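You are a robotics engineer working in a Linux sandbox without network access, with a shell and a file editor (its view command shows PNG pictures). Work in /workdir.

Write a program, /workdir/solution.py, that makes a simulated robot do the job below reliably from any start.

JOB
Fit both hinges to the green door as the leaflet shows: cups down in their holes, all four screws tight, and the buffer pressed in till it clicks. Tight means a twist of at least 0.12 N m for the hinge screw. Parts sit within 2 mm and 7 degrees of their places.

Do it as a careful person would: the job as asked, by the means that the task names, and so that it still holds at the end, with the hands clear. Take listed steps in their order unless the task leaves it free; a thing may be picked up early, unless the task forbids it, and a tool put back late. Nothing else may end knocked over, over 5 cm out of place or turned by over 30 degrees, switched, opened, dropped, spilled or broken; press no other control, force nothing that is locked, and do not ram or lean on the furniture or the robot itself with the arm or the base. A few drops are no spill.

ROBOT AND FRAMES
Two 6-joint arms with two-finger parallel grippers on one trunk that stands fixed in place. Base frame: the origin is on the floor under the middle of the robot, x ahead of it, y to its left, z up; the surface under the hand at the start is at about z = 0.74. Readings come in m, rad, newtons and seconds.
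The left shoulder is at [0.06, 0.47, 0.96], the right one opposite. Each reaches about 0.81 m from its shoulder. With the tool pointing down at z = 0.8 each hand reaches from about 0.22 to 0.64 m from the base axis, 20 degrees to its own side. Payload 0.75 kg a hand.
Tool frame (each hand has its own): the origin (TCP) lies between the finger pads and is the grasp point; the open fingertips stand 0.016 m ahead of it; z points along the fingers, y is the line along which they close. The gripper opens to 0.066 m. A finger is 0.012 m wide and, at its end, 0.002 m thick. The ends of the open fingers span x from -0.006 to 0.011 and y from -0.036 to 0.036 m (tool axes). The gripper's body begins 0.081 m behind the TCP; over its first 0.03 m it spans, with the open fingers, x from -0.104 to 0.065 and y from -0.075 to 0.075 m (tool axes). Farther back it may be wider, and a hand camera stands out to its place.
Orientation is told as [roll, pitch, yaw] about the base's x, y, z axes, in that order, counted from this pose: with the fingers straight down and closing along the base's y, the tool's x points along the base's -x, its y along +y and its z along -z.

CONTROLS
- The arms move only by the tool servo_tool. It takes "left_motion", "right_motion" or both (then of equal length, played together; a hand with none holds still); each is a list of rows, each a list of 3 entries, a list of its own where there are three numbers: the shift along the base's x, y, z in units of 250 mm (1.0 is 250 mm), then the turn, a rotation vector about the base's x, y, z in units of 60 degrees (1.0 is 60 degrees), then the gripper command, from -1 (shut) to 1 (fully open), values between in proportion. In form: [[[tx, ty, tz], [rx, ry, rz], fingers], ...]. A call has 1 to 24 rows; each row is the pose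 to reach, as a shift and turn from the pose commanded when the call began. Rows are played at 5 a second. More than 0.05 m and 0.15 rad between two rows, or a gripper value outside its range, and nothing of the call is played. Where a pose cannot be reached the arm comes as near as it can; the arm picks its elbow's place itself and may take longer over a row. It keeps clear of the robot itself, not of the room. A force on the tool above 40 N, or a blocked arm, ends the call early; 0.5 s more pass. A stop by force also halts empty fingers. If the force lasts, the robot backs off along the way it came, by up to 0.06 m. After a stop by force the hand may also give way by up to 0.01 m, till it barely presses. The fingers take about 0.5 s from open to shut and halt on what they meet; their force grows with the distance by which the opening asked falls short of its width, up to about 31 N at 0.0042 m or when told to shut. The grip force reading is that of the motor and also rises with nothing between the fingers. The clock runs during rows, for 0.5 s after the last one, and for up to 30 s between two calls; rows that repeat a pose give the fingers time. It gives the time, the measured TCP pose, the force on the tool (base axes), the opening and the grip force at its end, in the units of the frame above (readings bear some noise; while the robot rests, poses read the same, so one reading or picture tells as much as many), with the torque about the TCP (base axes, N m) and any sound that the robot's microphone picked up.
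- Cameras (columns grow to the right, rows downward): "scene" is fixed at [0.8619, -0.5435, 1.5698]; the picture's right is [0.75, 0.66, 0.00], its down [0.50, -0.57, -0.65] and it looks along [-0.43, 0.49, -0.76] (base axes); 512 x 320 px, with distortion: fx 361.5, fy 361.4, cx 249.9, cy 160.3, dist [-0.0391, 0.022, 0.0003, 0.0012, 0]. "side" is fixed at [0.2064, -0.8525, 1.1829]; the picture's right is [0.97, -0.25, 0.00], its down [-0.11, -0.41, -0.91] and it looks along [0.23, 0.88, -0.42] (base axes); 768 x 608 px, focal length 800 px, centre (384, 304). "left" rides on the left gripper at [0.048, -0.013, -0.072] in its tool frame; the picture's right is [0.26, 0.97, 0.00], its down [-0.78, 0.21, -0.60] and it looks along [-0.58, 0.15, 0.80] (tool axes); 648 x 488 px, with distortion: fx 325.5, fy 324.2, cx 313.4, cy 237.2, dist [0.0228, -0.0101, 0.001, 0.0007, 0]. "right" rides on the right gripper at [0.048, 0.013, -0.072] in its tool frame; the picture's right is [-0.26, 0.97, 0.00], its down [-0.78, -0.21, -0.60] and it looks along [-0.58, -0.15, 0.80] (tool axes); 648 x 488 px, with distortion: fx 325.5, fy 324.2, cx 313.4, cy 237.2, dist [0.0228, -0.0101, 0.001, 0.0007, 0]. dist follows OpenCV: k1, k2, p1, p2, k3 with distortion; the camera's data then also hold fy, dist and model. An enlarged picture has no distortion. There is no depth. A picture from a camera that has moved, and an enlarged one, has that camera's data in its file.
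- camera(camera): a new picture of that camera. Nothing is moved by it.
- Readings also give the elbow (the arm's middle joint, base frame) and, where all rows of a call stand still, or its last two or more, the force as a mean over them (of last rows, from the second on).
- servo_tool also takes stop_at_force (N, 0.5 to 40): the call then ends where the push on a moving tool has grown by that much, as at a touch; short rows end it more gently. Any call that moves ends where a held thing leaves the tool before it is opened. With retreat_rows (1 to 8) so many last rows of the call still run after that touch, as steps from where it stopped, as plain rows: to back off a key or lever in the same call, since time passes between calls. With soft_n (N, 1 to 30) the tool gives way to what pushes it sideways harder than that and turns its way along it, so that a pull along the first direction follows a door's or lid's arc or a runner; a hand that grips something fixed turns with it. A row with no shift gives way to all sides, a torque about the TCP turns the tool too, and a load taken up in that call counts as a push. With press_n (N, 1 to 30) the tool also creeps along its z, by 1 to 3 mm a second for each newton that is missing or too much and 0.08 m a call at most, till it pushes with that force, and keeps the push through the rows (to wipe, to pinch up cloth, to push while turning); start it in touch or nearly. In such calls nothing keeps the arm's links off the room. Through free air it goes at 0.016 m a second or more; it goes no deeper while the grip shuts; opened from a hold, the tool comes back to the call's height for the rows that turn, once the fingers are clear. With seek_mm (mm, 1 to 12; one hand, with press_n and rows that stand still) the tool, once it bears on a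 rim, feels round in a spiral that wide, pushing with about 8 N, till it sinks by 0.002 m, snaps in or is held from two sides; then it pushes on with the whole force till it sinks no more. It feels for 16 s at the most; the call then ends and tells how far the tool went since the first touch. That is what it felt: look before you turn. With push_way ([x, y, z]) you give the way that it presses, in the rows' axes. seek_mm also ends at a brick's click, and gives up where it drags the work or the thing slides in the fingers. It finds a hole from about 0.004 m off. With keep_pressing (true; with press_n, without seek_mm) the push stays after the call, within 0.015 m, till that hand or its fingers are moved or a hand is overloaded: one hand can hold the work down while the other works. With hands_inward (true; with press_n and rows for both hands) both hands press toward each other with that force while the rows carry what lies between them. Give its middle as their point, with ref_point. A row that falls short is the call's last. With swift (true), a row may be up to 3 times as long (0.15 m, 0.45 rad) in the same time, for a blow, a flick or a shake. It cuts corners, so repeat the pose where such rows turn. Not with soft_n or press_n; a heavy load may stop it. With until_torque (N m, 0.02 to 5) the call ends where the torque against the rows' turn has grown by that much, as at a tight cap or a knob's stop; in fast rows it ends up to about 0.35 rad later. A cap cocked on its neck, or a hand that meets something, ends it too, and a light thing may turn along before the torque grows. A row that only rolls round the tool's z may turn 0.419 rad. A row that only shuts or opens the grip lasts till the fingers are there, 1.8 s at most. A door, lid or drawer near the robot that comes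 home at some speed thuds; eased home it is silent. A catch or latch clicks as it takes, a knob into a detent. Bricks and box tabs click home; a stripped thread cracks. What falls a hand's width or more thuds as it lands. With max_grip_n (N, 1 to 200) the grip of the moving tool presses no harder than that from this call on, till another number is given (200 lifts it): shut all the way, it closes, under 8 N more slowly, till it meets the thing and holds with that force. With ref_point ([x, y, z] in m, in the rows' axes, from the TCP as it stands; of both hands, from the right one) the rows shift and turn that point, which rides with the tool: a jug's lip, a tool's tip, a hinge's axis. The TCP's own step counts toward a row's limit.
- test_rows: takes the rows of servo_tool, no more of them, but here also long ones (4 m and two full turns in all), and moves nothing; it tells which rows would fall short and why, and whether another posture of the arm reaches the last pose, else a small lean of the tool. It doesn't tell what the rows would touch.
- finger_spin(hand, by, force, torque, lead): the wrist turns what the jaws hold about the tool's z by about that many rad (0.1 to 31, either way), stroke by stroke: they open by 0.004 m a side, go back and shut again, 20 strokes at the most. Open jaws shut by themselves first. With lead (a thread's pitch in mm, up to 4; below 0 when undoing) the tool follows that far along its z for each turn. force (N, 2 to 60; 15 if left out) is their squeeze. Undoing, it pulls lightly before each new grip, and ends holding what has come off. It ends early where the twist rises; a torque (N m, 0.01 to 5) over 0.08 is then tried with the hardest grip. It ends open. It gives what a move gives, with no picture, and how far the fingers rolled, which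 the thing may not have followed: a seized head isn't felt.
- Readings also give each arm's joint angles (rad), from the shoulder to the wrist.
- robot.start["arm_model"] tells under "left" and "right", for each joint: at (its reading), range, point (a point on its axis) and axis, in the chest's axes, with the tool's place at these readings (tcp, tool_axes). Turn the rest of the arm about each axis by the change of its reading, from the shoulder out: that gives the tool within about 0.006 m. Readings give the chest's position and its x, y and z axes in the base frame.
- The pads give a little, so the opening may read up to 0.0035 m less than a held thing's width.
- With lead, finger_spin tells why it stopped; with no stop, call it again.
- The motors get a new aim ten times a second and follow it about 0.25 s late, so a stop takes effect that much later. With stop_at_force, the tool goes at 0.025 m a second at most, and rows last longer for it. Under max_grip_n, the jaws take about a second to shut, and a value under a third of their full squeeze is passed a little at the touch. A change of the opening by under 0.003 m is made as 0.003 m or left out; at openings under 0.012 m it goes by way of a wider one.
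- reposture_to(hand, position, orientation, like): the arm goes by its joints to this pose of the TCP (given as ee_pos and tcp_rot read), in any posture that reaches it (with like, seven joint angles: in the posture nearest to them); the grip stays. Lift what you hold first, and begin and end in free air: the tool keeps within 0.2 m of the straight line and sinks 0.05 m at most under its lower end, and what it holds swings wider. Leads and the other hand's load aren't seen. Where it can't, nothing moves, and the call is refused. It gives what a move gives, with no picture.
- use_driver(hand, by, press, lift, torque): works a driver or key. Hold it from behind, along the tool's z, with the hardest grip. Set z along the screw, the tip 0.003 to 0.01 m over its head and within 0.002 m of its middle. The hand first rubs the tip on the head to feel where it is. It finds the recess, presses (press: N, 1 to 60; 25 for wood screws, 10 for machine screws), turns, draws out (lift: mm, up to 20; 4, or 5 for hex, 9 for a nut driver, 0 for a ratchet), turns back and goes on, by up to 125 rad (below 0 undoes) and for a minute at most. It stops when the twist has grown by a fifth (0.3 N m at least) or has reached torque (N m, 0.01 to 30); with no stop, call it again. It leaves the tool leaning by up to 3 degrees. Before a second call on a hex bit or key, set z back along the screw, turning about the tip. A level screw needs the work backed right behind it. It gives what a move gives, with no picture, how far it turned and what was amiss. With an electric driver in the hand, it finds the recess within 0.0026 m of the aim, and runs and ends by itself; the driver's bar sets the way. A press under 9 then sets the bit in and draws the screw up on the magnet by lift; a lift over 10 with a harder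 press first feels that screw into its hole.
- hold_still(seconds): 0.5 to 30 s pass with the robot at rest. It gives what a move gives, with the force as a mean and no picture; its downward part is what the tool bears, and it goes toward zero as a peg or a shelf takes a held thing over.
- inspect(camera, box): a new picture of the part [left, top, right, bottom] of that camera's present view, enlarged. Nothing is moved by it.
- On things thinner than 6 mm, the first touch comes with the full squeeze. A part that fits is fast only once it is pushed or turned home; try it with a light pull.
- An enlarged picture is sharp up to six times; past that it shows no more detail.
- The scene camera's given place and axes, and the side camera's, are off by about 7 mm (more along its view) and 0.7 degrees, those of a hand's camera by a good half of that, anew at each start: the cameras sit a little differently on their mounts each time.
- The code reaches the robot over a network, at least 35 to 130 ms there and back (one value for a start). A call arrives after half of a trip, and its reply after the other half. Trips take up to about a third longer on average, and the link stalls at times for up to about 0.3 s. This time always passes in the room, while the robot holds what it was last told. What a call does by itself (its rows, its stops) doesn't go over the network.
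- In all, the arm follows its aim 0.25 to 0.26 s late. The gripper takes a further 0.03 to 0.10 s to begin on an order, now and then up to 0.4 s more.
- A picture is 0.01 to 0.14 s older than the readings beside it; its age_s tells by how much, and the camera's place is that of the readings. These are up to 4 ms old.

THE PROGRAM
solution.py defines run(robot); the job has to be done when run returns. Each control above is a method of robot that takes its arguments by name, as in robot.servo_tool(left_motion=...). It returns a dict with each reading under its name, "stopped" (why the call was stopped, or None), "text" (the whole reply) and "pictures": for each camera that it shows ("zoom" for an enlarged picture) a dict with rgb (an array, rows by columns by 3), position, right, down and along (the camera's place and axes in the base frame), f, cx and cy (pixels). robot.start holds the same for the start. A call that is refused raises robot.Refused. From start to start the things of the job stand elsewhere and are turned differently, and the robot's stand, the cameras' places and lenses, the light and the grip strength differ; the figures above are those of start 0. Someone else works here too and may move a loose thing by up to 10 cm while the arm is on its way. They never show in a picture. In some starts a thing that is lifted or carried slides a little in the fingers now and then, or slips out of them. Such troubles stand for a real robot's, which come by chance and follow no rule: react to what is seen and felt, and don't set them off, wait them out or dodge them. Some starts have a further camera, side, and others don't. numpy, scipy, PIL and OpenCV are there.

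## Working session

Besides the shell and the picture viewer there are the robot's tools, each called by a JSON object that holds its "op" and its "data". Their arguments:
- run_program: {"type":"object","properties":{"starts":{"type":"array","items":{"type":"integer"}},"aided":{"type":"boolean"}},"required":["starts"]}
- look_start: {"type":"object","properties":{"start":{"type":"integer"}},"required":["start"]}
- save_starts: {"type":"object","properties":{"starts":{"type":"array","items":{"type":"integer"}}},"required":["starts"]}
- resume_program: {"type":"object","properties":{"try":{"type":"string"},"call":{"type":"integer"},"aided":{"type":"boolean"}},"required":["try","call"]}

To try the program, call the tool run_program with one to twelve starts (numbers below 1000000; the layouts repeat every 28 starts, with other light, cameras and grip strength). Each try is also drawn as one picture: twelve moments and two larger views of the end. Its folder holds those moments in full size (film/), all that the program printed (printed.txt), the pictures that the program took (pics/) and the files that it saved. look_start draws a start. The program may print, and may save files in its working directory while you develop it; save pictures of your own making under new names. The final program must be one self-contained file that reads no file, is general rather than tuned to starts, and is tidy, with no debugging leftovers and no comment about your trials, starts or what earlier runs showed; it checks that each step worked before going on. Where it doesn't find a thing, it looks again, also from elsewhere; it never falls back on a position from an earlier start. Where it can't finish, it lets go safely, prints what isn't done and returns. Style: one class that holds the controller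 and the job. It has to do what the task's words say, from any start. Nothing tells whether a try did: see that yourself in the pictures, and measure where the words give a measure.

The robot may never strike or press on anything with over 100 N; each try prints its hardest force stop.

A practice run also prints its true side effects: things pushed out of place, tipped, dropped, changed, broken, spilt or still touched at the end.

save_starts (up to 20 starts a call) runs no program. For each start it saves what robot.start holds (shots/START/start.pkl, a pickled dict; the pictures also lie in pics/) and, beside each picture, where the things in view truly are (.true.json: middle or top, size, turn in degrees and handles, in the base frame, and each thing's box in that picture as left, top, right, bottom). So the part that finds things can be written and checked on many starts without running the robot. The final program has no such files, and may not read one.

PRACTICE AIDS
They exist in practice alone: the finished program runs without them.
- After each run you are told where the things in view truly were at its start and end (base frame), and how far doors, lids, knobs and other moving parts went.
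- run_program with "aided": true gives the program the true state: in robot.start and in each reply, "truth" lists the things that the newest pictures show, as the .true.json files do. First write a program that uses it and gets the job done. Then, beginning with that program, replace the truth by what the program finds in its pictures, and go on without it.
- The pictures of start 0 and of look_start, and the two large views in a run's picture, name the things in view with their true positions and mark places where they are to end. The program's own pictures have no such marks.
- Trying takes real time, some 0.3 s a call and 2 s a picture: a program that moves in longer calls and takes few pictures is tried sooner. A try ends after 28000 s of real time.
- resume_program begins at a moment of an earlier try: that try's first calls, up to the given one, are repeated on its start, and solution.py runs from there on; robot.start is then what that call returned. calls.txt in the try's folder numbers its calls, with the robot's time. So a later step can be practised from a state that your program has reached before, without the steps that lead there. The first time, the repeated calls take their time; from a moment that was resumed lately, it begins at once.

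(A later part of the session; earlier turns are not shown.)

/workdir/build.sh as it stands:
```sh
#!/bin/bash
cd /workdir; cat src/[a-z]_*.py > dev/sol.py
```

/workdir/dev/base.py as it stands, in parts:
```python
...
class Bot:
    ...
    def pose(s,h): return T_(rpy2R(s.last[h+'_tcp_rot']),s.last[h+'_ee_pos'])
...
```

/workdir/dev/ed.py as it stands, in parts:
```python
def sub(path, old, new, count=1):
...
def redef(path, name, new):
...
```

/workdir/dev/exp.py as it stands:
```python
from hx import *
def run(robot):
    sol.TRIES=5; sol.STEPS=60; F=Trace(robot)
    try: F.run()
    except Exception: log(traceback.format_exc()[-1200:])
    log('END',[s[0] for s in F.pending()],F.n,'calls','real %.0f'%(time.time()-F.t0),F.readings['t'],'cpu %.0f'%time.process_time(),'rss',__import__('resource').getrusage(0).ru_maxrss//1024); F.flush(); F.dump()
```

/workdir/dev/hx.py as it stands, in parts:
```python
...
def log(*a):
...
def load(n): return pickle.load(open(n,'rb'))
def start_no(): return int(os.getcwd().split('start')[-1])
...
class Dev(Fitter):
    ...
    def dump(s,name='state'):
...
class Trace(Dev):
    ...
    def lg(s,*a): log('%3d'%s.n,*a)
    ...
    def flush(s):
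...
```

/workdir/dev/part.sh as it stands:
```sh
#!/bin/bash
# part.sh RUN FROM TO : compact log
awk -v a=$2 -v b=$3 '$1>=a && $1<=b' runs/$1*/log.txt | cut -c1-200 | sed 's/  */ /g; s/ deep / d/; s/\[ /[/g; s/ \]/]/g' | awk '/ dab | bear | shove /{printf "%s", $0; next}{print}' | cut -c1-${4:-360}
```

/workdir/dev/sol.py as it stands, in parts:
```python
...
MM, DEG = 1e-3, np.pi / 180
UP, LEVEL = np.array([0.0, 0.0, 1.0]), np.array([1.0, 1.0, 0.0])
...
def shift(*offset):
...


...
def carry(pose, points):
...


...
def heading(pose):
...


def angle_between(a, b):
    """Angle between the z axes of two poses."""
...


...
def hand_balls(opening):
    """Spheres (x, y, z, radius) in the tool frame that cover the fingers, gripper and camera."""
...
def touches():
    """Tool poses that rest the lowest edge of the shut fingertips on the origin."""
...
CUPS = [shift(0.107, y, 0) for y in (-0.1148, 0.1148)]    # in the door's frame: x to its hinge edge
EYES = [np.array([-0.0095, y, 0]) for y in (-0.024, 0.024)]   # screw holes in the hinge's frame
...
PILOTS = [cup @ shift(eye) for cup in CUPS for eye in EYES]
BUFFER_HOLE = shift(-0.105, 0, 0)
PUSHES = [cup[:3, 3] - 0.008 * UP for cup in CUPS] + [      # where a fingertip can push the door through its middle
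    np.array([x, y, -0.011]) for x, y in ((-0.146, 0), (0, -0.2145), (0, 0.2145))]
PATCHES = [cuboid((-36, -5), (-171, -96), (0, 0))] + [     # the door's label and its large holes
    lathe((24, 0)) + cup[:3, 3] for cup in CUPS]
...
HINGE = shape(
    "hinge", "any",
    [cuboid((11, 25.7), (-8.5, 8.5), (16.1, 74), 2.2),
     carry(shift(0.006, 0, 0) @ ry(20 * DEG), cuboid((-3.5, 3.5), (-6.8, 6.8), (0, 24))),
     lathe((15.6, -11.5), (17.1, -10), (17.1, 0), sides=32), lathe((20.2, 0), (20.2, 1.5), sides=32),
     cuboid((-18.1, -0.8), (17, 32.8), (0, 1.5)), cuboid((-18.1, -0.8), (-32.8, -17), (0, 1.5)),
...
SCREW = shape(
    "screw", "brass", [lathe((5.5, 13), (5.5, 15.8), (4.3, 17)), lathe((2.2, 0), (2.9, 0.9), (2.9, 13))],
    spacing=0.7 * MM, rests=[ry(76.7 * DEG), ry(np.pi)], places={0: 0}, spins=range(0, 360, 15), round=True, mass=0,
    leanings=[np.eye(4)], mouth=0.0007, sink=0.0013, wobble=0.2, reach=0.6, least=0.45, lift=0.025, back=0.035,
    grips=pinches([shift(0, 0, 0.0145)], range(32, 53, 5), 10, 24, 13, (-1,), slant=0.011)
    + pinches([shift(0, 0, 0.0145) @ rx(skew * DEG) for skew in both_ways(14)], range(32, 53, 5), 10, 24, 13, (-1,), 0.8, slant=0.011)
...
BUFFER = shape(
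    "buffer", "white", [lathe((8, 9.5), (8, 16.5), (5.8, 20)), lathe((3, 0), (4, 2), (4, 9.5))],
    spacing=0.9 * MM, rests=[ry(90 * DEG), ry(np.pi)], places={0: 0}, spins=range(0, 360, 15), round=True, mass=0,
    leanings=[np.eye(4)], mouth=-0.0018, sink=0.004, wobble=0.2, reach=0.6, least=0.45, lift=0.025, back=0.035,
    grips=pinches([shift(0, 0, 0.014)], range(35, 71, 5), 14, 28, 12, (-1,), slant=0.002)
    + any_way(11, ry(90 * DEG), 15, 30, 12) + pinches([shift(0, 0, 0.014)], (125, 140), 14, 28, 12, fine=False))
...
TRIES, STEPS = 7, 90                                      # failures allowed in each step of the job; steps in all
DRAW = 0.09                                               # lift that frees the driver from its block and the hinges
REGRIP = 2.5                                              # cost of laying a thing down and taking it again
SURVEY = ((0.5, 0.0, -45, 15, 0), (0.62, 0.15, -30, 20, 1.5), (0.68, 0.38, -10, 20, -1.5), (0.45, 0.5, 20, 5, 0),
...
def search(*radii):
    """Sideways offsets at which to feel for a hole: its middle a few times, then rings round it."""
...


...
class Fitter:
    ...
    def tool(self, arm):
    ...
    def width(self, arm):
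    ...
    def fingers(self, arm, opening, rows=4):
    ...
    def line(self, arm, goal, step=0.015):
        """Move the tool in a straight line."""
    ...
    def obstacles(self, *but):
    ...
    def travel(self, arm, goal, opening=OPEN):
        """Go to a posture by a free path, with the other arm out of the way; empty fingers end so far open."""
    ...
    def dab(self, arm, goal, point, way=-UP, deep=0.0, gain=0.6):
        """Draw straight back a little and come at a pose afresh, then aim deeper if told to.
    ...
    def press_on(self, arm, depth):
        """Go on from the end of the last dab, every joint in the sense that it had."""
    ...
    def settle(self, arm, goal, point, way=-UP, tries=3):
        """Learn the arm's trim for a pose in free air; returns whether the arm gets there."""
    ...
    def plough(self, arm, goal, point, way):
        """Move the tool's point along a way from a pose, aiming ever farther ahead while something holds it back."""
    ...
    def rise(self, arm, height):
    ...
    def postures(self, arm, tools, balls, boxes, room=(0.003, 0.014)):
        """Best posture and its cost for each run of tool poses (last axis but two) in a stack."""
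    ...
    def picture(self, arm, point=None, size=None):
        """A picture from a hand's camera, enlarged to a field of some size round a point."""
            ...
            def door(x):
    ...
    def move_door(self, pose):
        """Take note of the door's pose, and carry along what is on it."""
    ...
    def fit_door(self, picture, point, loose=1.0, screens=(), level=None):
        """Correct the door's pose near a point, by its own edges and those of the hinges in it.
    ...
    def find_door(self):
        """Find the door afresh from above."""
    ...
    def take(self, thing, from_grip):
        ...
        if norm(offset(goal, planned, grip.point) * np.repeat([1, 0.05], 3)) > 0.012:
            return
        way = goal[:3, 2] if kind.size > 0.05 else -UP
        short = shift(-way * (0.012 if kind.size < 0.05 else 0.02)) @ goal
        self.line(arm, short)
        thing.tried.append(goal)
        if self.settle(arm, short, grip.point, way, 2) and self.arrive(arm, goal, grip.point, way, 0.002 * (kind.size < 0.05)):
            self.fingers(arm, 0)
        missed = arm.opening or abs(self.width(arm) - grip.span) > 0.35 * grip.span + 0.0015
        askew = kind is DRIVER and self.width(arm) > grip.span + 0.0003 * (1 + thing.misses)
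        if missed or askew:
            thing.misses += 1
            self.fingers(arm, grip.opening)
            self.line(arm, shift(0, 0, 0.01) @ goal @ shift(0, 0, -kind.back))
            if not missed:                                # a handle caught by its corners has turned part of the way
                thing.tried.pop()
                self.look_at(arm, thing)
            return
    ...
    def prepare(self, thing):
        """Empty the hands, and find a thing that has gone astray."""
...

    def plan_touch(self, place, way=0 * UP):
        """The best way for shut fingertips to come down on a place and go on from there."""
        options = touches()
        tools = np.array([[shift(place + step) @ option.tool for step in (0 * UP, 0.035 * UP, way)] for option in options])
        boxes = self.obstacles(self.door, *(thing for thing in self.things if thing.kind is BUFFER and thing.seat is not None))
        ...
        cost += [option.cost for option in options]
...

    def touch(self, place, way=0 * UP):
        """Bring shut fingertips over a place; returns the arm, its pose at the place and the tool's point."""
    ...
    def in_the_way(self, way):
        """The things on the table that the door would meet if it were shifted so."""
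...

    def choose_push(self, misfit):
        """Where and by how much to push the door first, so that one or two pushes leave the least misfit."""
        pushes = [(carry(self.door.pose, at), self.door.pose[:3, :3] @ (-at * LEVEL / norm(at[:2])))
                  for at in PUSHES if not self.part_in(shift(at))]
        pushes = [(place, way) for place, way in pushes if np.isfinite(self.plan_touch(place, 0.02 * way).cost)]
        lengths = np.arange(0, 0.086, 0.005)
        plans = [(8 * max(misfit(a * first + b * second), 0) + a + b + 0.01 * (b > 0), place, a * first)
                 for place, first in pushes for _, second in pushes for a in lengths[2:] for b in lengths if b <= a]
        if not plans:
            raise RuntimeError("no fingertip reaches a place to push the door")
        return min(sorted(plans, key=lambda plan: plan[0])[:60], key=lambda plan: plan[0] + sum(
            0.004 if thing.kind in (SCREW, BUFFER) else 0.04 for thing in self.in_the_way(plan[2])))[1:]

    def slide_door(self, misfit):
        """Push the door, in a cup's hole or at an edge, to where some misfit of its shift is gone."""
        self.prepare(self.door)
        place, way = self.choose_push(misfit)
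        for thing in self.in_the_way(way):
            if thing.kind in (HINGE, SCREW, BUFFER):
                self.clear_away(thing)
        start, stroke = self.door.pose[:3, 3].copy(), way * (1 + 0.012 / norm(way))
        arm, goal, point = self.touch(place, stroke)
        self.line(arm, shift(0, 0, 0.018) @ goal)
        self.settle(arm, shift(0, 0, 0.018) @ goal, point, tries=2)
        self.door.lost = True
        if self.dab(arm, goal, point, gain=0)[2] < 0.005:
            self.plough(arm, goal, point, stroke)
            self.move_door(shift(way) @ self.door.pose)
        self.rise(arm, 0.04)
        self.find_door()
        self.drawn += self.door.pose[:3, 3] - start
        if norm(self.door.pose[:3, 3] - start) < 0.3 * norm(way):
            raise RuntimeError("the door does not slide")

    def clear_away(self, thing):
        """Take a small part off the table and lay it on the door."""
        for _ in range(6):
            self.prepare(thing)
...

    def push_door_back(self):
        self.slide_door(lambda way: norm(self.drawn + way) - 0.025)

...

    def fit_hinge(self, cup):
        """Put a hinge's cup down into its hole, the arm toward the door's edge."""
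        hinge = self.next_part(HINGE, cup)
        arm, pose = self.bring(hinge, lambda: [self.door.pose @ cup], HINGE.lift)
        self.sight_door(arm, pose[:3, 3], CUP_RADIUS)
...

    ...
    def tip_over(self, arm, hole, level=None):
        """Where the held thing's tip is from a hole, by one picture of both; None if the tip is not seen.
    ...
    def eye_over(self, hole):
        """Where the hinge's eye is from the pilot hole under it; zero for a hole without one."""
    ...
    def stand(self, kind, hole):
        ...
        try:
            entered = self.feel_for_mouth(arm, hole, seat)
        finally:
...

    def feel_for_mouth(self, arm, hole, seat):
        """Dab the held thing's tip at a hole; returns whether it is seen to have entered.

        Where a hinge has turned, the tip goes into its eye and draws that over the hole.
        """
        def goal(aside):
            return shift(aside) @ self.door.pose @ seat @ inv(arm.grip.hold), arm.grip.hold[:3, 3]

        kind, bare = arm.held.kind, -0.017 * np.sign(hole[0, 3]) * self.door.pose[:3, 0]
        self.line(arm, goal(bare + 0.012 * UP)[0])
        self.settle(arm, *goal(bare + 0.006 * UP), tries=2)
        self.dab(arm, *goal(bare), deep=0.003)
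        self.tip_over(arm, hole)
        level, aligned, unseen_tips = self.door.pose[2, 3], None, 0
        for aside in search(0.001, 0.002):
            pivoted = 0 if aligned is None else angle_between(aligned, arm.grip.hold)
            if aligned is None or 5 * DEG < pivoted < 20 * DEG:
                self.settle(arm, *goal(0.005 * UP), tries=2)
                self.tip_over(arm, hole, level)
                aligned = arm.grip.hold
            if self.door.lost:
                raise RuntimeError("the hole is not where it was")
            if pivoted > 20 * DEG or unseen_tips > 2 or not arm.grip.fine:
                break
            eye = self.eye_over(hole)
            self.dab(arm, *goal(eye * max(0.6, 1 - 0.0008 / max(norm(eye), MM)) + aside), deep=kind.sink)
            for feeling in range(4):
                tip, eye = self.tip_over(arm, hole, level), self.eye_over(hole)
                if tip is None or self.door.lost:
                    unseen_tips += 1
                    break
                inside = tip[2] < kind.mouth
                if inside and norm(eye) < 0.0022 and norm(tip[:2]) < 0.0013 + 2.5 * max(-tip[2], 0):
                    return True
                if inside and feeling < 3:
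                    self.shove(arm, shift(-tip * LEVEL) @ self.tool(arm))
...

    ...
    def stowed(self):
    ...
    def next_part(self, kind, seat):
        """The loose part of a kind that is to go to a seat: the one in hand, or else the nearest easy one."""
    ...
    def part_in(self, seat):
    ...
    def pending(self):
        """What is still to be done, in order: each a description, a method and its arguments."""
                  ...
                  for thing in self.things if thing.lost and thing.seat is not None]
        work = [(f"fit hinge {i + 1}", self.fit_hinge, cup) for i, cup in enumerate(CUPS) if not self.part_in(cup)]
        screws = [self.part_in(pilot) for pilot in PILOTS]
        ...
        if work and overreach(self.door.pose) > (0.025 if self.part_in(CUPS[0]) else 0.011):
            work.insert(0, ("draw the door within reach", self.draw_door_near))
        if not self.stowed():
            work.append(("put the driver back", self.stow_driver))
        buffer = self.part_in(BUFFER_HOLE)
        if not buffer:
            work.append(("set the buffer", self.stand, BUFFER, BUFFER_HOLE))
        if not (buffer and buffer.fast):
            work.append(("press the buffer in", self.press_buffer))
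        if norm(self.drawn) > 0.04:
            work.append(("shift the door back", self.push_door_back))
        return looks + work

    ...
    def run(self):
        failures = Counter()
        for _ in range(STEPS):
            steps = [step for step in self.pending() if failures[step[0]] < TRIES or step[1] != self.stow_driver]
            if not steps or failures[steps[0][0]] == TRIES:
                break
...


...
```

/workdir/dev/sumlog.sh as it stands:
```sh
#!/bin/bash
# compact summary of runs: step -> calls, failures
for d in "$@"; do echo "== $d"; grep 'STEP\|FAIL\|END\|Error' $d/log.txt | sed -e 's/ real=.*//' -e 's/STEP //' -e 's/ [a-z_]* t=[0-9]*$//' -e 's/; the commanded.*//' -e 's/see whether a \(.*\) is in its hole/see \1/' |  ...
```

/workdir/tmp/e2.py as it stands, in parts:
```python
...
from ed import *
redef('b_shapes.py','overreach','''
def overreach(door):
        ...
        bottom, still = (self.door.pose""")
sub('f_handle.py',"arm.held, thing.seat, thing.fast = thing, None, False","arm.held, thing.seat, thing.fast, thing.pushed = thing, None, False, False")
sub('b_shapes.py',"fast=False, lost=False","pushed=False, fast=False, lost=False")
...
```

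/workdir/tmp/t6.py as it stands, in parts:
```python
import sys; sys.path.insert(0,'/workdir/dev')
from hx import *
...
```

```bash
cd /workdir && rm -rf tmp/src_ctx12 && cp -r src tmp/src_ctx12 && cat dev/ed.py && cat > tmp/e1.py <<'EOF'
import sys; sys.path.insert(0,'/workdir/dev')
from ed import *
sub('b_shapes', '''PUSHES = [cup[:3, 3] - 0.008 * UP for cup in CUPS] + [      # where a fingertip can push the door through its middle
    np.array([x, y, -0.011]) for x, y in ((-0.146, 0), (0, -0.2145), (0, 0.2145))]
''','''PUSHES = [Record(at=np.array(at), way=-LEVEL * at / norm(at[:2]), hook=False) for at in (     # for a fingertip, through the door's middle
    (0.107, -0.1148, -0.008), (0.107, 0.1148, -0.008), (-0.146, 0, -0.011), (0, -0.2145, -0.011), (0, 0.2145, -0.011))]
PUSHES += [Record(at=np.array([-0.104, 0, -0.004]), way=np.array([-1.0, 0, 0]), hook=True)]     # its edge in the buffer's hole
''')
redef('g_job','plan_touch','''    def plan_touch(self, place, way=0 * UP, hook=False):
        """The best way for shut fingertips to come down on a place and go on from there; as a hook, they trail."""
        options = [option for option in touches() if not hook or option.tool[:3, 2] @ way < -0.35 * norm(way)]
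        tools = np.array([[shift(place + step) @ option.tool for step in (0 * UP, 0.035 * UP, way)] for option in options])
        boxes = self.obstacles(self.door, *(thing for thing in self.things if thing.kind is BUFFER and thing.seat is not None))
        joints, cost = map(np.array, zip(*(self.postures(arm, tools, hand_balls(0), boxes) for arm in self.arms)))
        cost += [option.cost for option in options]
        a, k = np.unravel_index(cost.argmin(), cost.shape)
        return Record(cost=cost[a, k], arm=self.arms[a], goal=tools[k, 0], point=options[k].point, above=joints[a, k, 1])
''')
redef('g_job','touch','''    def touch(self, place, way=0 * UP, hook=False):
        """Bring shut fingertips over a place; returns the arm, its pose at the place and the tool's point."""
        plan = self.plan_touch(place, way, hook)
        if not np.isfinite(plan.cost):
            raise RuntimeError("no fingertip reaches the place to be pressed")
        self.travel(plan.arm, plan.above, 0)
        return plan.arm, plan.goal, plan.point
''')
redef('g_job','choose_push','''    def choose_push(self, misfit):
        """Where and by how much to push the door first, so that one or two pushes leave the least misfit."""
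        pushes = [(push, self.door.pose[:3, :3] @ push.way) for push in PUSHES if not self.part_in(shift(push.at))]
        pushes = [(push, way) for push, way in pushes
                  if np.isfinite(self.plan_touch(carry(self.door.pose, push.at), 0.02 * way, push.hook).cost)]
        lengths = np.arange(0, 0.086, 0.005)
        plans = [(8 * max(misfit(a * first + b * second), 0) + a + b + 0.01 * (b > 0) + 0.04 * (push.hook or other.hook), push, a * first)
                 for push, first in pushes for other, second in pushes for a in lengths[2:] for b in lengths if b <= a]
        if not plans:
            raise RuntimeError("no fingertip reaches a place to push the door")
        return min(sorted(plans, key=lambda plan: plan[0])[:60], key=lambda plan: plan[0] + sum(
            0.004 if thing.kind in (SCREW, BUFFER) else 0.04 for thing in self.in_the_way(plan[2])))[1:]
''')
redef('g_job','slide_door','''    def slide_door(self, misfit):
        """Push the door, in a hole or at an edge, to where some misfit of its shift is gone."""
        self.prepare(self.door)
        push, way = self.choose_push(misfit)
        for thing in self.in_the_way(way):
            if thing.kind in (HINGE, SCREW, BUFFER):
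                self.clear_away(thing)
        start, place = self.door.pose[:3, 3].copy(), carry(self.door.pose, push.at)
        stroke = way * (1 + (0.004 if push.hook else 0.012) / norm(way))
        arm, goal, point = self.touch(place, stroke, push.hook)
        self.line(arm, shift(0, 0, 0.018) @ goal)
        self.settle(arm, shift(0, 0, 0.018) @ goal, point, tries=2)
        if push.hook and self.fit_door(self.picture(arm, place, 0.09), place):
            goal = shift(carry(self.door.pose, push.at) - place) @ goal
        self.door.lost = True
        if self.dab(arm, goal, point, gain=0)[2] < 0.005 or push.hook:
            self.plough(arm, goal, point, stroke)
            self.move_door(shift(way) @ self.door.pose)
        self.rise(arm, 0.04)
        self.find_door()
        self.drawn += self.door.pose[:3, 3] - start
        if norm(self.door.pose[:3, 3] - start) < 0.3 * norm(way):
            raise RuntimeError("the door does not slide")
''')
sub('g_job','''    def push_door_back(self):
''','''    def crowding(self):
        """How far the door should come off a part that has fallen behind it and cannot be gripped there."""
        places = [(carry(inv(self.door.pose), thing.pose[:3, 3]), thing.misses) for thing in self.things
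                  if thing.kind in (HINGE, SCREW) and thing.seat is None and thing.misses > 1]
        wanted = max([0.17 + 0.015 * misses - x for (x, y, _), misses in places if x > 0.13 and abs(y) < 0.23], default=0)
        return min(wanted, self.drawn[0] + OVERHANG)

    def draw_door_off(self):
        wanted = self.crowding()
        self.slide_door(lambda way: wanted + way[0])

    def push_door_back(self):
''')
sub('b_shapes','''REGRIP = 2.5 ''','''OVERHANG = 0.105                                          # the farthest that the door is drawn toward the table's edge
REGRIP = 2.5 ''')
sub('g_job','''        hinge = self.next_part(HINGE, cup)
''','''        hinge = self.part_in(cup) or self.next_part(HINGE, cup)
''')
sub('g_job','''    def fit_hinge(self, cup):''','''    def hinge_fits(self, cup):
        """Whether a hinge is in a hole, with a screw in it or else still square enough to take one."""
        hinge = self.part_in(cup)
        return hinge and (abs(heading(hinge.seat)) < 3 * DEG or any(self.part_in(cup @ shift(eye)) for eye in EYES))

    def fit_hinge(self, cup):''')
redef('g_job','feel_for_mouth','''    def feel_for_mouth(self, arm, hole, seat):
        """Dab the held thing's tip at a hole; returns whether it is seen to have entered."""
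        def goal(aside):
            return shift(aside) @ self.door.pose @ seat @ inv(arm.grip.hold), arm.grip.hold[:3, 3]

        kind, bare = arm.held.kind, -0.019 * np.sign(hole[0, 3]) * self.door.pose[:3, 0]
        self.line(arm, goal(bare + 0.012 * UP)[0])
        self.settle(arm, *goal(bare + 0.006 * UP), tries=2)
        self.dab(arm, *goal(bare), deep=0.003)
        self.tip_over(arm, hole)
        level, aligned, unseen_tips = self.door.pose[2, 3], None, 0
        for aside in search(0.001, 0.002):
            pivoted = 0 if aligned is None else angle_between(aligned, arm.grip.hold)
            if aligned is None or 5 * DEG < pivoted < 20 * DEG:
                self.settle(arm, *goal(0.005 * UP), tries=2)
                self.tip_over(arm, hole, level)
                aligned = arm.grip.hold
            if self.door.lost:
                raise RuntimeError("the hole is not where it was")
            eye = self.eye_over(hole)
            if pivoted > 20 * DEG or unseen_tips > 2 or not arm.grip.fine or norm(eye) > 0.0026:
                break
            self.dab(arm, *goal(0.6 * eye + aside), deep=kind.sink)
            for pressed in (False, True):
                tip, eye = self.tip_over(arm, hole, level), self.eye_over(hole)
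                if tip is None or self.door.lost:
                    unseen_tips += 1
                    break
                if tip[2] < kind.mouth and norm(eye) < 0.0022 and norm(tip[:2]) < 0.0013 + 2.5 * max(-tip[2], 0):
                    return True
                if pressed or not arm.grip.fine or tip[2] < kind.mouth or norm((tip - eye)[:2]) > 0.0013:
                    break
                self.press_on(arm, tip[2] + kind.sink)
        return False
''')
sub('g_job','''for i, cup in enumerate(CUPS) if not self.part_in(cup)]''','''for i, cup in enumerate(CUPS) if not self.hinge_fits(cup)]''')
sub('g_job','''            work.insert(0, ("draw the door within reach", self.draw_door_near))
        if not self.stowed():
            work.append(("put the driver back", self.stow_driver))
''','''            work.insert(0, ("draw the door within reach", self.draw_door_near))
        if work and self.crowding() > 0.012:
            work.insert(0, ("draw the door off a fallen part", self.draw_door_off))
        if not self.stowed():
            work.append(("put the driver back", self.stow_driver))
        if norm(self.drawn) > 0.04:
            work.append(("shift the door back", self.push_door_back))
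''')
sub('g_job','''            work.append(("press the buffer in", self.press_buffer))
        if norm(self.drawn) > 0.04:
            work.append(("shift the door back", self.push_door_back))
''','''            work.append(("press the buffer in", self.press_buffer))
''')
sub('g_job','''            steps = [step for step in self.pending() if failures[step[0]] < TRIES or step[1] != self.stow_driver]
''','''            steps = [step for step in self.pending() if failures[step[0]] < TRIES or step[1] not in chores]
''')
sub('g_job','''        failures = Counter()
''','''        failures, chores = Counter(), (self.stow_driver, self.draw_door_off, self.push_door_back)
''')
sub('f_handle','''        missed = arm.opening or abs(self.width(arm) - grip.span) > 0.35 * grip.span + 0.0015
''','''        thinnest = 0.002 if kind is SCREW and not grip.fine else 0.65 * grip.span - 0.0015
        missed = arm.opening or not thinnest < self.width(arm) < 1.35 * grip.span + 0.0015
''')
EOF
python tmp/e1.py && ./build.sh && grep -n "LEVEL =" src/*.py
```

```text
def sub(path, old, new, count=1):
    path='/workdir/src/'+path.removesuffix('.py')+'.py' if not path.startswith('/') else path
    s=open(path).read()
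    assert s.count(old)>=1, (path, old)
    open(path,'w').write(s.replace(old,new,count))
def redef(path, name, new):
    "replace a method or function (by name) with new text"
    import re
    path=path if path.startswith('/') else '/workdir/src/'+path.removesuffix('.py')+'.py'; L=open(path).read().split('\n')
    i=next(k for k,l in enumerate(L) if re.match(r'\s*def '+name+r'\(',l)); ind=len(L[i])-len(L[i].lstrip())
    j=i+1
    while j<len(L) and (not L[j].strip() or len(L[j])-len(L[j].lstrip())>ind): j+=1
    while not L[j-1].strip(): j-=1
    open(path,'w').write('\n'.join(L[:i]+(new.strip('\n').split('\n') if new.strip() else [])+L[j+(not new.strip()):]))
src/a_geometry.py:23:UP, LEVEL = np.array([0.0, 0.0, 1.0]), np.array([1.0, 1.0, 0.0])
```

```bash
cd /workdir && cat dev/exp_screws.py && cat > dev/exp_drop.py <<'EOF'
from hx import *
class T(Trace):
    dropped=0
    def feel_for_mouth(s,arm,hole,seat):
        k=[i for i in range(4) if hole is PILOTS[i]]
        if not s.dropped and k==[(2,0)[start_no()%2]]:
            s.dropped=1; th=arm.held
            s.line(arm,shift(0,0,0.012)@s.door.pose@seat@inv(arm.grip.hold))
            y=-np.sign(hole[1,3])*0.012
            try: s.line(arm,shift(0.045,y,0)@s.tool(arm))
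            except RuntimeError as e: s.lg('short',e)
            th.pose=s.tool(arm)@arm.grip.hold; arm.held=None; s.fingers(arm,0.02); th.lost=True
            s.line(arm,shift(-0.04,0,0.01)@s.tool(arm))
            s.lg('DROPPED'); arm.held=th
            arm.held=None; s.fake=th
            raise RuntimeError('dropped for the test')
        return super().feel_for_mouth(arm,hole,seat)
    def pending(s):
        return [p for p in super().pending() if not p[0].startswith('tighten') or any(q[0].startswith('set screw') for q in super().pending())]
    def pending(s):
        P=super().pending()
        if s.surveyed and not any(p[0].startswith(('set screw','fit hinge')) for p in P):
            P=[p for p in P if p[0].startswith(('shift','find'))]
        return P
def run(robot):
    sol.TRIES=5; sol.STEPS=40; F=T(robot)
    try: F.run()
    except Exception: log(traceback.format_exc()[-1200:])
    log('END',[s[0] for s in F.pending()],F.n,'calls','real %.0f'%(time.time()-F.t0),F.readings['t'],'cpu %.0f'%time.process_time(),'rss',__import__('resource').getrusage(0).ru_maxrss//1024); F.flush(); F.dump()
EOF
cp dev/exp_drop.py dev/exp.py; cd dev && python -c "import exp"; python - <<'EOF'
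import json,glob
for s in range(28):
    for f in glob.glob(f'/workdir/shots/{s}/pics/*scene*.true.json'):
        for t in json.load(open(f))['things']:
            if t['name']=='wall unit door': print(s,t['centre'][:2],end='; ')
EOF
```

```text
from hx import *
class Exp(Trace):
    def pending(s): return [p for p in super().pending() if not any(w in p[0] for w in ('tighten','driver','press the','shift'))]
def run(robot):
    sol.TRIES=3; sol.STEPS=30; F=Exp(robot)
    try: F.run()
    except Exception: log(traceback.format_exc()[-1200:])
    log('END',[s[0] for s in F.pending()],F.n,'calls','real %.0f'%(time.time()-F.t0),F.readings['t']); F.flush(); F.dump()
0 [0.555, 0.0]; 1 [0.455, -0.1]; 2 [0.505, 0.1]; 3 [0.455, 0.1]; 5 [0.505, 0.0]; 6 [0.505, -0.05]; 7 [0.455, 0.1]; 8 [0.605, -0.05]; 9 [0.505, 0.0]; 10 [0.455, 0.1]; 11 [0.505, 0.0]; 12 [0.505, 0.05]; 13 [0.505, 0.0]; 14 [0.505, 0.05]; 15 [0.505, 0.05]; 16 [0.505, 0.05]; 17 [0.505, 0.05]; 18 [0.505, 0.0]; 19 [0.555, 0.0]; 20 [0.505, -0.1]; 21 [0.505, 0.05]; 22 [0.505, -0.1]; 23 [0.505, 0.05]; 24 [0.505, 0.0]; 26 [0.505, 0.05]; 27 [0.505, 0.05]; 
```

{"op": "run_program", "data": {"starts": [84,97,94,73,109], "aided": true}}

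```text
start 84: the program ran to its end; ended at 1121 s after 418 calls; force stops 0; side effects: none; picture: runs/058_start84/film.png
truly, at the start (base frame, m): concealed hinge middle [0.722, 0.323, 0.783], turned 64.0 degrees; concealed hinge middle [0.426, 0.445, 0.763], turned 63.0 degrees; hinge screw middle [0.438, -0.378, 0.744], turned 162.0 degrees; hinge screw middle [0.389, -0.262, 0.744], turned -49.0 degrees; hinge screw middle [0.386, -0.18, 0.744], turned -137.0 degrees; hinge screw middle [0.6, -0.245, 0.744], turned -126.0 degrees; door buffer middle [0.464, -0.42, 0.748], turned 9.0 degrees; screw block middle [0.495, -0.3, 0.749], turned -90.0 degrees; electric cross screwdriver middle [0.733, -0.274, 0.899], turned -83.0 degrees; wall unit door middle [0.555, 0.0, 0.749], turned -90.0 degrees; way bar (green end pushed in: it drives in; red: o middle [0.729, -0.274, 0.848], slid to 0.005 (shut -0.005, open 0.005); cross screwdriver middle [0.745, -0.357, 0.841], turned -83.0 degrees
truly, at the end (base frame, m): concealed hinge middle [0.646, -0.089, 0.789], turned -90.0 degrees; concealed hinge middle [0.642, 0.141, 0.789], turned -87.0 degrees; hinge screw middle [0.438, -0.378, 0.744], turned 162.0 degrees; hinge screw middle [0.389, -0.262, 0.744], turned -49.0 degrees; hinge screw middle [0.386, -0.18, 0.744], turned -137.0 degrees; hinge screw middle [0.645, 0.011, 0.762], turned -143.0 degrees; door buffer middle [0.464, -0.42, 0.748], turned 9.0 degrees; screw block middle [0.495, -0.3, 0.749], turned -90.0 degrees
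truly, parts that move: way bar (green end pushed in: it drives in; red: o slides from -5 (shut) to 5 (open) mm: 5 at the start, 5 to 5 on the way, 5 at the end; electric cross screwdriver shaft turns from 0 (shut) to 360 (open) degrees: -0 at the start, -0 to -0 on the way, -0 at the end
not done: set screw 3
not done: set screw 1
not done: set screw 4
not done: set screw 2
not done: tighten screw 1
not done: tighten screw 2
not done: tighten screw 3
not done: tighten screw 4
not done: set the buffer
not done: press the buffer in

start 97: the program ran to its end; ended at 1664 s after 762 calls; force stops 0; side effects: none; picture: runs/058_start97/film.png
truly, at the start (base frame, m): concealed hinge middle [0.628, 0.43, 0.783], turned 177.0 degrees; concealed hinge middle [0.382, 0.347, 0.763], turned 64.0 degrees; hinge screw middle [0.587, -0.363, 0.744], turned -77.0 degrees; hinge screw middle [0.344, -0.066, 0.744], turned 97.0 degrees; hinge screw middle [0.324, -0.154, 0.744], turned -135.0 degrees; hinge screw middle [0.562, -0.257, 0.744], turned -42.0 degrees; door buffer middle [0.516, -0.365, 0.748], turned 103.0 degrees; screw block middle [0.445, -0.3, 0.749], turned -90.0 degrees; electric cross screwdriver middle [0.724, -0.257, 0.899], turned -52.0 degrees; way bar (green end pushed in: it drives in; red: o middle [0.72, -0.26, 0.848], slid to 0.005 (shut -0.005, open 0.005); electric cross screwdriver shaft middle [0.725, -0.257, 0.795], turned to -0.0 degrees (shut 0.0, open 360.0); cross screwdriver middle [0.777, -0.322, 0.841], turned -52.0 degrees; tool block middle [0.751, -0.29, 0.775], turned -52.0 degrees; wall unit door middle [0.505, 0.0, 0.749], turned -90.0 degrees
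truly, at the end (base frame, m): concealed hinge middle [0.535, 0.064, 0.789], turned -93.0 degrees; concealed hinge middle [0.518, -0.165, 0.789], turned -92.0 degrees; hinge screw middle [0.524, 0.088, 0.766], turned 163.0 degrees; hinge screw middle [0.52, 0.041, 0.766], turned -94.0 degrees; hinge screw middle [0.504, -0.189, 0.766], turned -21.0 degrees; hinge screw middle [0.652, -0.124, 0.748], turned -120.0 degrees; door buffer middle [0.516, -0.365, 0.748], turned 103.0 degrees; screw block middle [0.445, -0.3, 0.749], turned -90.0 degrees
truly, parts that move: way bar (green end pushed in: it drives in; red: o slides from -5 (shut) to 5 (open) mm: 5 at the start, 5 to 5 on the way, 5 at the end; electric cross screwdriver shaft turns from 0 (shut) to 360 (open) degrees: -0 at the start, -0 to -0 on the way, -0 at the end
not done: draw the door off a fallen part
not done: set screw 2
not done: tighten screw 1
not done: tighten screw 2
not done: tighten screw 3
not done: tighten screw 4
not done: shift the door back
not done: set the buffer
not done: press the buffer in

start 94: the program ran to its end; ended at 1191 s after 555 calls; force stops 0; side effects: none; picture: runs/058_start94/film.png
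truly, at the start (base frame, m): concealed hinge middle [0.634, 0.4, 0.783], turned -157.0 degrees; concealed hinge middle [0.451, 0.332, 0.786], turned 4.0 degrees; hinge screw middle [0.342, -0.129, 0.744], turned 168.0 degrees; hinge screw middle [0.322, -0.281, 0.744], turned 125.0 degrees; hinge screw middle [0.36, -0.315, 0.744], turned -168.0 degrees; hinge screw middle [0.422, -0.262, 0.744], turned 104.0 degrees; door buffer middle [0.388, -0.134, 0.748], turned 157.0 degrees; electric cross screwdriver middle [0.54, -0.197, 0.899], turned -97.0 degrees; cross screwdriver middle [0.531, -0.281, 0.841], turned -97.0 degrees; way bar (green end pushed in: it drives in; red: o middle [0.535, -0.197, 0.848], slid to 0.005 (shut -0.005, open 0.005); screw block middle [0.395, -0.2, 0.749], turned -90.0 degrees; electric cross screwdriver shaft middle [0.541, -0.197, 0.795], turned to -0.0 degrees (shut 0.0, open 360.0); wall unit door middle [0.455, 0.1, 0.749], turned -90.0 degrees; tool block middle [0.536, -0.24, 0.775], turned -97.0 degrees; hinge block middle [0.465, 0.41, 0.749], turned -90.0 degrees
truly, at the end (base frame, m): concealed hinge middle [0.512, 0.214, 0.789], turned -86.0 degrees; concealed hinge middle [0.51, -0.016, 0.789], turned -89.0 degrees; hinge screw middle [0.493, 0.236, 0.763], turned -82.0 degrees; hinge screw middle [0.322, -0.281, 0.744], turned 125.0 degrees; hinge screw middle [0.36, -0.315, 0.744], turned -168.0 degrees; hinge screw middle [0.422, -0.262, 0.744], turned 104.0 degrees; door buffer middle [0.388, -0.134, 0.748], turned 157.0 degrees; cross screwdriver middle [0.531, -0.281, 0.841], turned -97.0 degrees; hinge block middle [0.465, 0.41, 0.749], turned -90.0 degrees; electric cross screwdriver middle [0.54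, -0.197, 0.899], turned -97.0 degrees; screw block middle [0.395, -0.2, 0.749], turned -90.0 degrees; way bar (green end pushed in: it drives in; red: o middle [0.535, -0.197, 0.848], slid to 0.005 (shut -0.005, open 0.005)
truly, parts that move: way bar (green end pushed in: it drives in; red: o slides from -5 (shut) to 5 (open) mm: 5 at the start, 5 to 5 on the way, 5 at the end; electric cross screwdriver shaft turns from 0 (shut) to 360 (open) degrees: -0 at the start, -0 to -0 on the way, -0 at the end
not done: set screw 3
not done: set screw 1
not done: set screw 4
not done: set screw 2
not done: tighten screw 1
not done: tighten screw 2
not done: tighten screw 3
not done: tighten screw 4
not done: shift the door back
not done: set the buffer
not done: press the buffer in

start 73: the program ran to its end; ended at 1705 s after 655 calls; force stops 0; side effects: none; picture: runs/058_start73/film.png
truly, at the start (base frame, m): concealed hinge middle [0.656, 0.429, 0.783], turned -154.0 degrees; concealed hinge middle [0.675, 0.249, 0.762], turned -160.0 degrees; hinge screw middle [0.337, -0.243, 0.744], turned -153.0 degrees; hinge screw middle [0.47, -0.327, 0.744], turned -88.0 degrees; hinge screw middle [0.342, -0.051, 0.744], turned 88.0 degrees; hinge screw middle [0.402, -0.339, 0.744], turned 179.0 degrees; door buffer middle [0.335, -0.126, 0.748], turned -18.0 degrees; electric cross screwdriver middle [0.596, -0.243, 0.899], turned -54.0 degrees; screw block middle [0.445, -0.25, 0.749], turned -90.0 degrees; way bar (green end pushed in: it drives in; red: o middle [0.592, -0.246, 0.848], slid to 0.005 (shut -0.005, open 0.005); wall unit door middle [0.505, 0.05, 0.749], turned -90.0 degrees; electric cross screwdriver shaft middle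 [0.596, -0.243, 0.795], turned to -0.0 degrees (shut 0.0, open 360.0)
truly, at the end (base frame, m): concealed hinge middle [0.53, -0.022, 0.789], turned -86.0 degrees; concealed hinge middle [0.52, 0.208, 0.789], turned -89.0 degrees; hinge screw middle [0.57, -0.027, 0.744], turned -173.0 degrees; hinge screw middle [0.625, -0.032, 0.744], turned -128.0 degrees; hinge screw middle [0.509, 0.184, 0.766], turned 65.0 degrees; hinge screw middle [0.402, -0.339, 0.744], turned 179.0 degrees; door buffer middle [0.339, -0.078, 0.766], turned -109.0 degrees; screw block middle [0.445, -0.25, 0.749], turned -90.0 degrees; electric cross screwdriver middle [0.596, -0.243, 0.899], turned -54.0 degrees; hinge block middle [0.515, 0.36, 0.749], turned -90.0 degrees
truly, parts that move: way bar (green end pushed in: it drives in; red: o slides from -5 (shut) to 5 (open) mm: 5 at the start, 5 to 5 on the way, 5 at the end; electric cross screwdriver shaft turns from 0 (shut) to 360 (open) degrees: -0 at the start, -0 to -0 on the way, -0 at the end
not done: set screw 1
not done: set screw 4
not done: set screw 2
not done: tighten screw 1
not done: tighten screw 2
not done: tighten screw 3
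not done: tighten screw 4
not done: shift the door back
not done: set the buffer
not done: press the buffer in

start 109: the program ran to its end; ended at 1447 s after 646 calls; force stops 0; side effects: none; picture: runs/058_start109/film.png
truly, at the start (base frame, m): concealed hinge middle [0.627, 0.333, 0.783], turned 21.0 degrees; concealed hinge middle [0.697, 0.192, 0.783], turned 60.0 degrees; hinge screw middle [0.601, -0.469, 0.744], turned 30.0 degrees; hinge screw middle [0.643, -0.358, 0.744], turned -99.0 degrees; hinge screw middle [0.542, -0.542, 0.744], turned 143.0 degrees; hinge screw middle [0.586, -0.418, 0.744], turned -118.0 degrees; door buffer middle [0.399, -0.331, 0.748], turned -159.0 degrees; screw block middle [0.495, -0.4, 0.749], turned -90.0 degrees; wall unit door middle [0.555, -0.1, 0.749], turned -90.0 degrees; hinge block middle [0.565, 0.21, 0.749], turned -90.0 degrees; cross screwdriver middle [0.746, -0.445, 0.841], turned -100.0 degrees; electric cross screwdriver middle [0.76, -0.362, 0.899], turned -100.0 degrees; way bar (green end pushed in: it drives in; red: o middle [0.755, -0.362, 0.848], slid to 0.005 (shut -0.005, open 0.005)
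truly, at the end (base frame, m): concealed hinge middle [0.617, 0.07, 0.789], turned -88.0 degrees; concealed hinge middle [0.624, -0.159, 0.789], turned -89.0 degrees; hinge screw middle [0.612, -0.183, 0.766], turned -152.0 degrees; hinge screw middle [0.605, 0.046, 0.766], turned 167.0 degrees; hinge screw middle [0.603, 0.094, 0.766], turned 155.0 degrees; hinge screw middle [0.661, -0.175, 0.748], turned -133.0 degrees; door buffer middle [0.399, -0.331, 0.748], turned -159.0 degrees; screw block middle [0.495, -0.4, 0.749], turned -90.0 degrees
truly, parts that move: way bar (green end pushed in: it drives in; red: o slides from -5 (shut) to 5 (open) mm: 5 at the start, 5 to 5 on the way, 5 at the end; electric cross screwdriver shaft turns from 0 (shut) to 360 (open) degrees: -0 at the start, -0 to -0 on the way, -0 at the end
not done: draw the door off a fallen part
not done: set screw 2
not done: tighten screw 1
not done: tighten screw 2
not done: tighten screw 3
not done: tighten screw 4
not done: shift the door back
not done: set the buffer
not done: press the buffer in
```

```bash
cd /workdir; for r in runs/058*; do dev/sumlog.sh $r | cut -c1-1300; done
```

```text
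== runs/058_start109
 0 find the parts and the tools| 80 draw the door within reach|109 draw the door within reach|136 fit hinge 1|136 FAIL no grip brings the hinge to its place | |137 fit hinge 1|196 fit hinge 2|252 set screw 3|309 set screw 1|350 FAIL dropped for the test | |351 see screw|356 fit hinge 1|390 set screw 1|392 FAIL no grip brings the screw to its place | |393 set screw 1|395 FAIL no grip brings the screw to its place | |396 draw the door off a fallen part|422 FAIL the door does not slide | |423 draw the door off a fallen part|449 FAIL the door does not slide | |450 draw the door off a fallen part|476 FAIL the door does not slide | |477 draw the door off a fallen part|502 FAIL the door does not slide | |503 draw the door off a fallen part|529 FAIL the door does not slide | |530 draw the door off a fallen part|532 FAIL no grip brings the screw to its place | |533 draw the door off a fallen part|560 draw the door off a fallen part|564 FAIL no grip brings the screw to its place | |565 draw the door off a fallen part|626 draw the door off a fallen part|631 FAIL no grip brings the screw to its place | |632 draw the door off a fallen part|634 FAIL no grip brings the screw to its place | |635 draw the door off a fallen part|637 FAIL no grip brings the screw to its place | |638 draw the door o
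== runs/058_start73
 0 find the parts and the tools| 70 fit hinge 1| 70 FAIL no grip brings the hinge to its place | | 71 fit hinge 1| 77 FAIL no grip brings the hinge to its place | | 78 draw the door off a fallen part|135 fit hinge 1|202 fit hinge 2|260 FAIL the hinge does not sit right | |261 fit hinge 2|314 FAIL a hinge is not found again | |315 fit hinge 2|385 set screw 3|424 FAIL the screw left the fingers | ('stopped in row 11 (left hand): the held thing left the tool|425 set screw 3|485 set screw 1|529 FAIL dropped for the test | |530 see screw|535 set screw 1|538 FAIL no grip brings the screw to its place | |539 set screw 1|541 FAIL no grip brings the screw to its place | |542 draw the door off a fallen part|567 FAIL the door does not slide | |568 draw the door off a fallen part|617 set screw 1|641 FAIL the screw left the fingers | ('stopped in row 8 (right hand): the held thing left the tool|642 see screw|648 set screw 1|652 FAIL no grip brings the screw to its place | |653 set screw 1|653 set screw 1|END ['set screw 1', 'set screw 4', 'set screw 2', 'tighten screw 1', 'tighten screw 2', 'tighten screw 3', 'tighten screw 4', 'shift the door back', 'set the buffer', 'pr|
== runs/058_start84
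 0 find the parts and the tools| 74 draw the door within reach|102 fit hinge 1|156 fit hinge 2|169 FAIL the hinge left the fingers | ('stopped in row 4 (left hand): the held thing left the tool|170 fit hinge 2|192 FAIL the hinge left the fingers | ('stopped in row 24 (left hand): the held thing left the tool|193 fit hinge 2|230 FAIL the hinge left the fingers | ('stopped in row 16 (left hand): the held thing left the tool|231 fit hinge 2|294 set screw 3|306 FAIL the screw left the fingers | ('stopped in row 21 (right hand): the held thing left the tool|307 set screw 3|364 FAIL dropped for the test | |365 see screw|370 set screw 3|406 FAIL the screw left the fingers | ('stopped in row 16 (left hand): the held thing left the tool|407 set screw 3|413 FAIL no grip brings the screw to its place | |414 set screw 3|416 FAIL no grip brings the screw to its place | |417 set screw 3|418 set screw 3|END ['set screw 3', 'set screw 1', 'set screw 4', 'set screw 2', 'tighten screw 1', 'tighten screw 2', 'tighten screw 3', 'tighten screw 4', 'set the buffer', 'press the |
== runs/058_start94
 0 find the parts and the tools| 76 fit hinge 1|131 fit hinge 2|200 FAIL the cup does not find its hole | |201 fit hinge 2|231 set screw 3|312 FAIL dropped for the test | |313 see screw|318 set screw 3|321 FAIL no grip brings the screw to its place | |322 set screw 3|324 FAIL no grip brings the screw to its place | |325 draw the door off a fallen part|353 set screw 3|420 see screw|425 set screw 3|501 FAIL a screw is not found again | |502 set screw 3|553 FAIL a screw is not found again | |554 set screw 3|555 set screw 3|END ['set screw 3', 'set screw 1', 'set screw 4', 'set screw 2', 'tighten screw 1', 'tighten screw 2', 'tighten screw 3', 'tighten screw 4', 'shift the door back', 'set t|
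== runs/058_start97
 0 find the parts and the tools| 81 fit hinge 1|139 fit hinge 2|182 set screw 3|222 FAIL the screw left the fingers | ('stopped in row 13 (left hand): the held thing left the tool|223 set screw 3|256 set screw 1|278 FAIL dropped for the test | |279 see screw|284 fit hinge 1|331 set screw 1|333 FAIL no grip brings the screw to its place | |334 set screw 1|336 FAIL no grip brings the screw to its place | |337 draw the door off a fallen part|383 set screw 1|418 FAIL the screw does not find its hole | |419 fit hinge 1|448 set screw 1|476 set screw 4|489 FAIL no grip brings the screw to its place | |490 draw the door off a fallen part|514 set screw 4|640 set screw 2|645 FAIL no grip brings the screw to its place | |646 draw the door off a fallen part|671 set screw 2|680 FAIL no grip brings the screw to its place | |681 draw the door off a fallen part|702 draw the door off a fallen part|724 draw the door off a fallen part|746 draw the door off a fallen part|746 FAIL no fingertip reaches the place to be pressed | |747 draw the door off a fallen part|747 FAIL no fingertip reaches the place to be pressed | |748 draw the door off a fallen part|748 FAIL no fingertip reaches the place to be pressed | |749 draw the door off a fallen part|749 FAIL no fingertip reaches the place to be pressed |
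```

```bash
cd /workdir && dev/part.sh 058_start109 396 425 420; echo ......; dev/part.sh 058_start97 337 385 300 | grep -v "^3.. *plough"; echo ....; dev/part.sh 058_start94 325 353 300
```

```text
396 STEP draw the door off a fallen part draw_door_off t=915 real=886
397 shut w 0.0
398 shut w 0.0
400 dab [-0.5 -0.7 -1.] d0 401 dab [0.1 -0.4 -0.2] d0 402 door True 0.99 [511. -49.9] 1.28 pic 82
403 dab [-0.4 0.3 1.3] d0 403 plough right [407. -52.3 754.6] [-59. -1.4 0.] [0.38 -0.16 -0.91]
404 plough [-1.9 -0.3 0.8] lead [-8. -0.3 -0.7] F [2.6, 3.3, 1.2]
405 plough [-3.2 -1.8 2.6] lead [-16. -0.4 -1.1] F [6.7, 5.2, 0.7]
406 plough [-8.7 -2.8 4.] lead [-24. 0.3 -2.3] F [4.4, 3.5, 3.6]
407 plough [-14.8 -2.4 3.9] lead [-32. 1.3 -4.3] F [3.9, 2.6, 4.8]
408 plough [-18.6 -1.5 3.9] lead [-40.1 2.2 -6.3] F [5.3, 2.1, 6.7]
409 plough [-37.7 2.7 0.6] lead [-48.1 2.5 -8.] F [-0.9, 1.2, 1.1]
410 plough [-51.8 2. -6.5] lead [-56. 0.5 -8.] F [1.4, 2.0, -0.3]
411 plough [-61.3 -1.8 -10.1] lead [-63.2 -1.2 -5.] F [2.0, 4.5, -2.4]
412 plough [-59.7 1.7 -6.2] lead [-57.3 -1.7 -10.1] F [-2.3, -2.4, -0.5]
422 door True 0.87 [510. -51.8] 1.39 pic 84
422 door True 0.88 [511.1 -50.3] 1.35 pic 84
422 FAIL the door does not slide | 
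423 STEP draw the door off a fallen part draw_door_off t=971 real=935
424 shut w 0.0
425 shut w 0.0
......
337 STEP draw the door off a fallen part draw_door_off t=797 real=823
337 grip screw right rough z [0.97 0. -0.23] x [0.2 0. 1.] q [0.9 0.5 1.8 0. 0.8 -2.2]
340 refine screw True 0.79 moved 2 axis 0 spin 0 pic 83
342 dab [-1.2 0.5 0.5] d0 343 dab [1.5 -0. 0.2] d0 344 dab [0.2 0.5 -1.] d0.002 345 shut w 9.4
347 hold True 0.89 w 9.4 [0.4 0.5 0.2] [0.5 0.3 -0.7] ROUGH pic 84
349 hold True 0.78 w 9.4 [0.4 0.5 -0.2] [0.4 0.2 -0.6] ROUGH pic 85
351 dab [0.1 -0.1 -0.] d0 352 dab [-0. 1.3 -1.6] d0.003 356 refine screw True 0.82 moved 1 axis 1 spin -0 pic 86
356 set down
357 shut w 0.0
359 shut w 0.0
361 dab [-0.1 -0.5 -0.1] d0 362 door True 1.00 [509.6 -3.5] -0.64 pic 87
363 dab [0.1 1.5 3.7] d0 363 plough right [405.6 -2.3 753.2] [-54. 0.6 0.] [0.38 0.16 -0.91]
383 door True 0.76 [457.9 -1.1] -0.74 pic 89
383 door True 0.79 [458.7 -1.9] -0.71 pic 89
383 STEP set screw 1 stand t=882 real=920
383 grip screw right fine z [0.67 0. -0.74] x [-0.7 0. -0.7] q [0.5 0.8 1.4 0.5 1.4 0.8]
....
325 STEP draw the door off a fallen part draw_door_off t=737 real=767
326 shut w 0.0
327 shut w 0.0
329 dab [1. -1. -0.5] d0 330 dab [-1.4 0.8 0.2] d0 331 door True 0.95 [463.4 100.6] -0.10 pic 77
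332 dab [0.4 -1.3 4.2] d0 332 plough left [359.4 100.8 753.2] [-64. 0. 0.] [0.38 0.16 -0.91]
333 plough [-2.5 -1. 3.] lead [-8. 0.6 -2.1] F [1.6, -2.3, 1.0]
334 plough [-4.3 -0.3 2.2] lead [-16. 1.1 -3.6] F [5.9, -4.2, 1.2]
335 plough [-6.8 1.7 3.2] lead [-24. 1.3 -4.7] F [8.5, -5.4, 3.8]
336 plough [-9.7 2.8 3.5] lead [-32. 0.4 -6.3] F [9.3, -3.7, 3.7]
337 plough [-17. 1.8 2.2] lead [-40. -1. -8.] F [8.4, -2.2, 4.4]
338 plough [-23.2 1.7 1.9] lead [-48. -1.9 -8.] F [8.8, -1.4, 5.6]
339 plough [-31.1 1.1 1.9] lead [-56. -2.8 -8.] F [8.9, -2.1, 4.9]
340 plough [-39.4 0.1 2.] lead [-64. -3.3 -8.] F [9.2, -2.0, 6.1]
341 plough [-46.3 -0.3 2.] lead [-72. -3.3 -8.] F [9.0, -0.9, 5.9]
342 plough [-54. -0.7 1.7] lead [-80. -3.2 -8.] F [9.3, -2.0, 5.2]
343 plough [-62.1 -0.6 2.] lead [-88. -2.9 -8.] F [10.6, -2.8, 5.0]
344 plough [-61.4 -1.5 2.2] lead [-58.6 -0.3 2.1] F [-1.6, 0.2, -0.4]
353 door True 0.81 [403.7 98.4] -0.06 pic 79
353 door True 0.82 [402.5 97.5] 0.13 pic 79
353 STEP set screw 3 stand t=788 real=832
```

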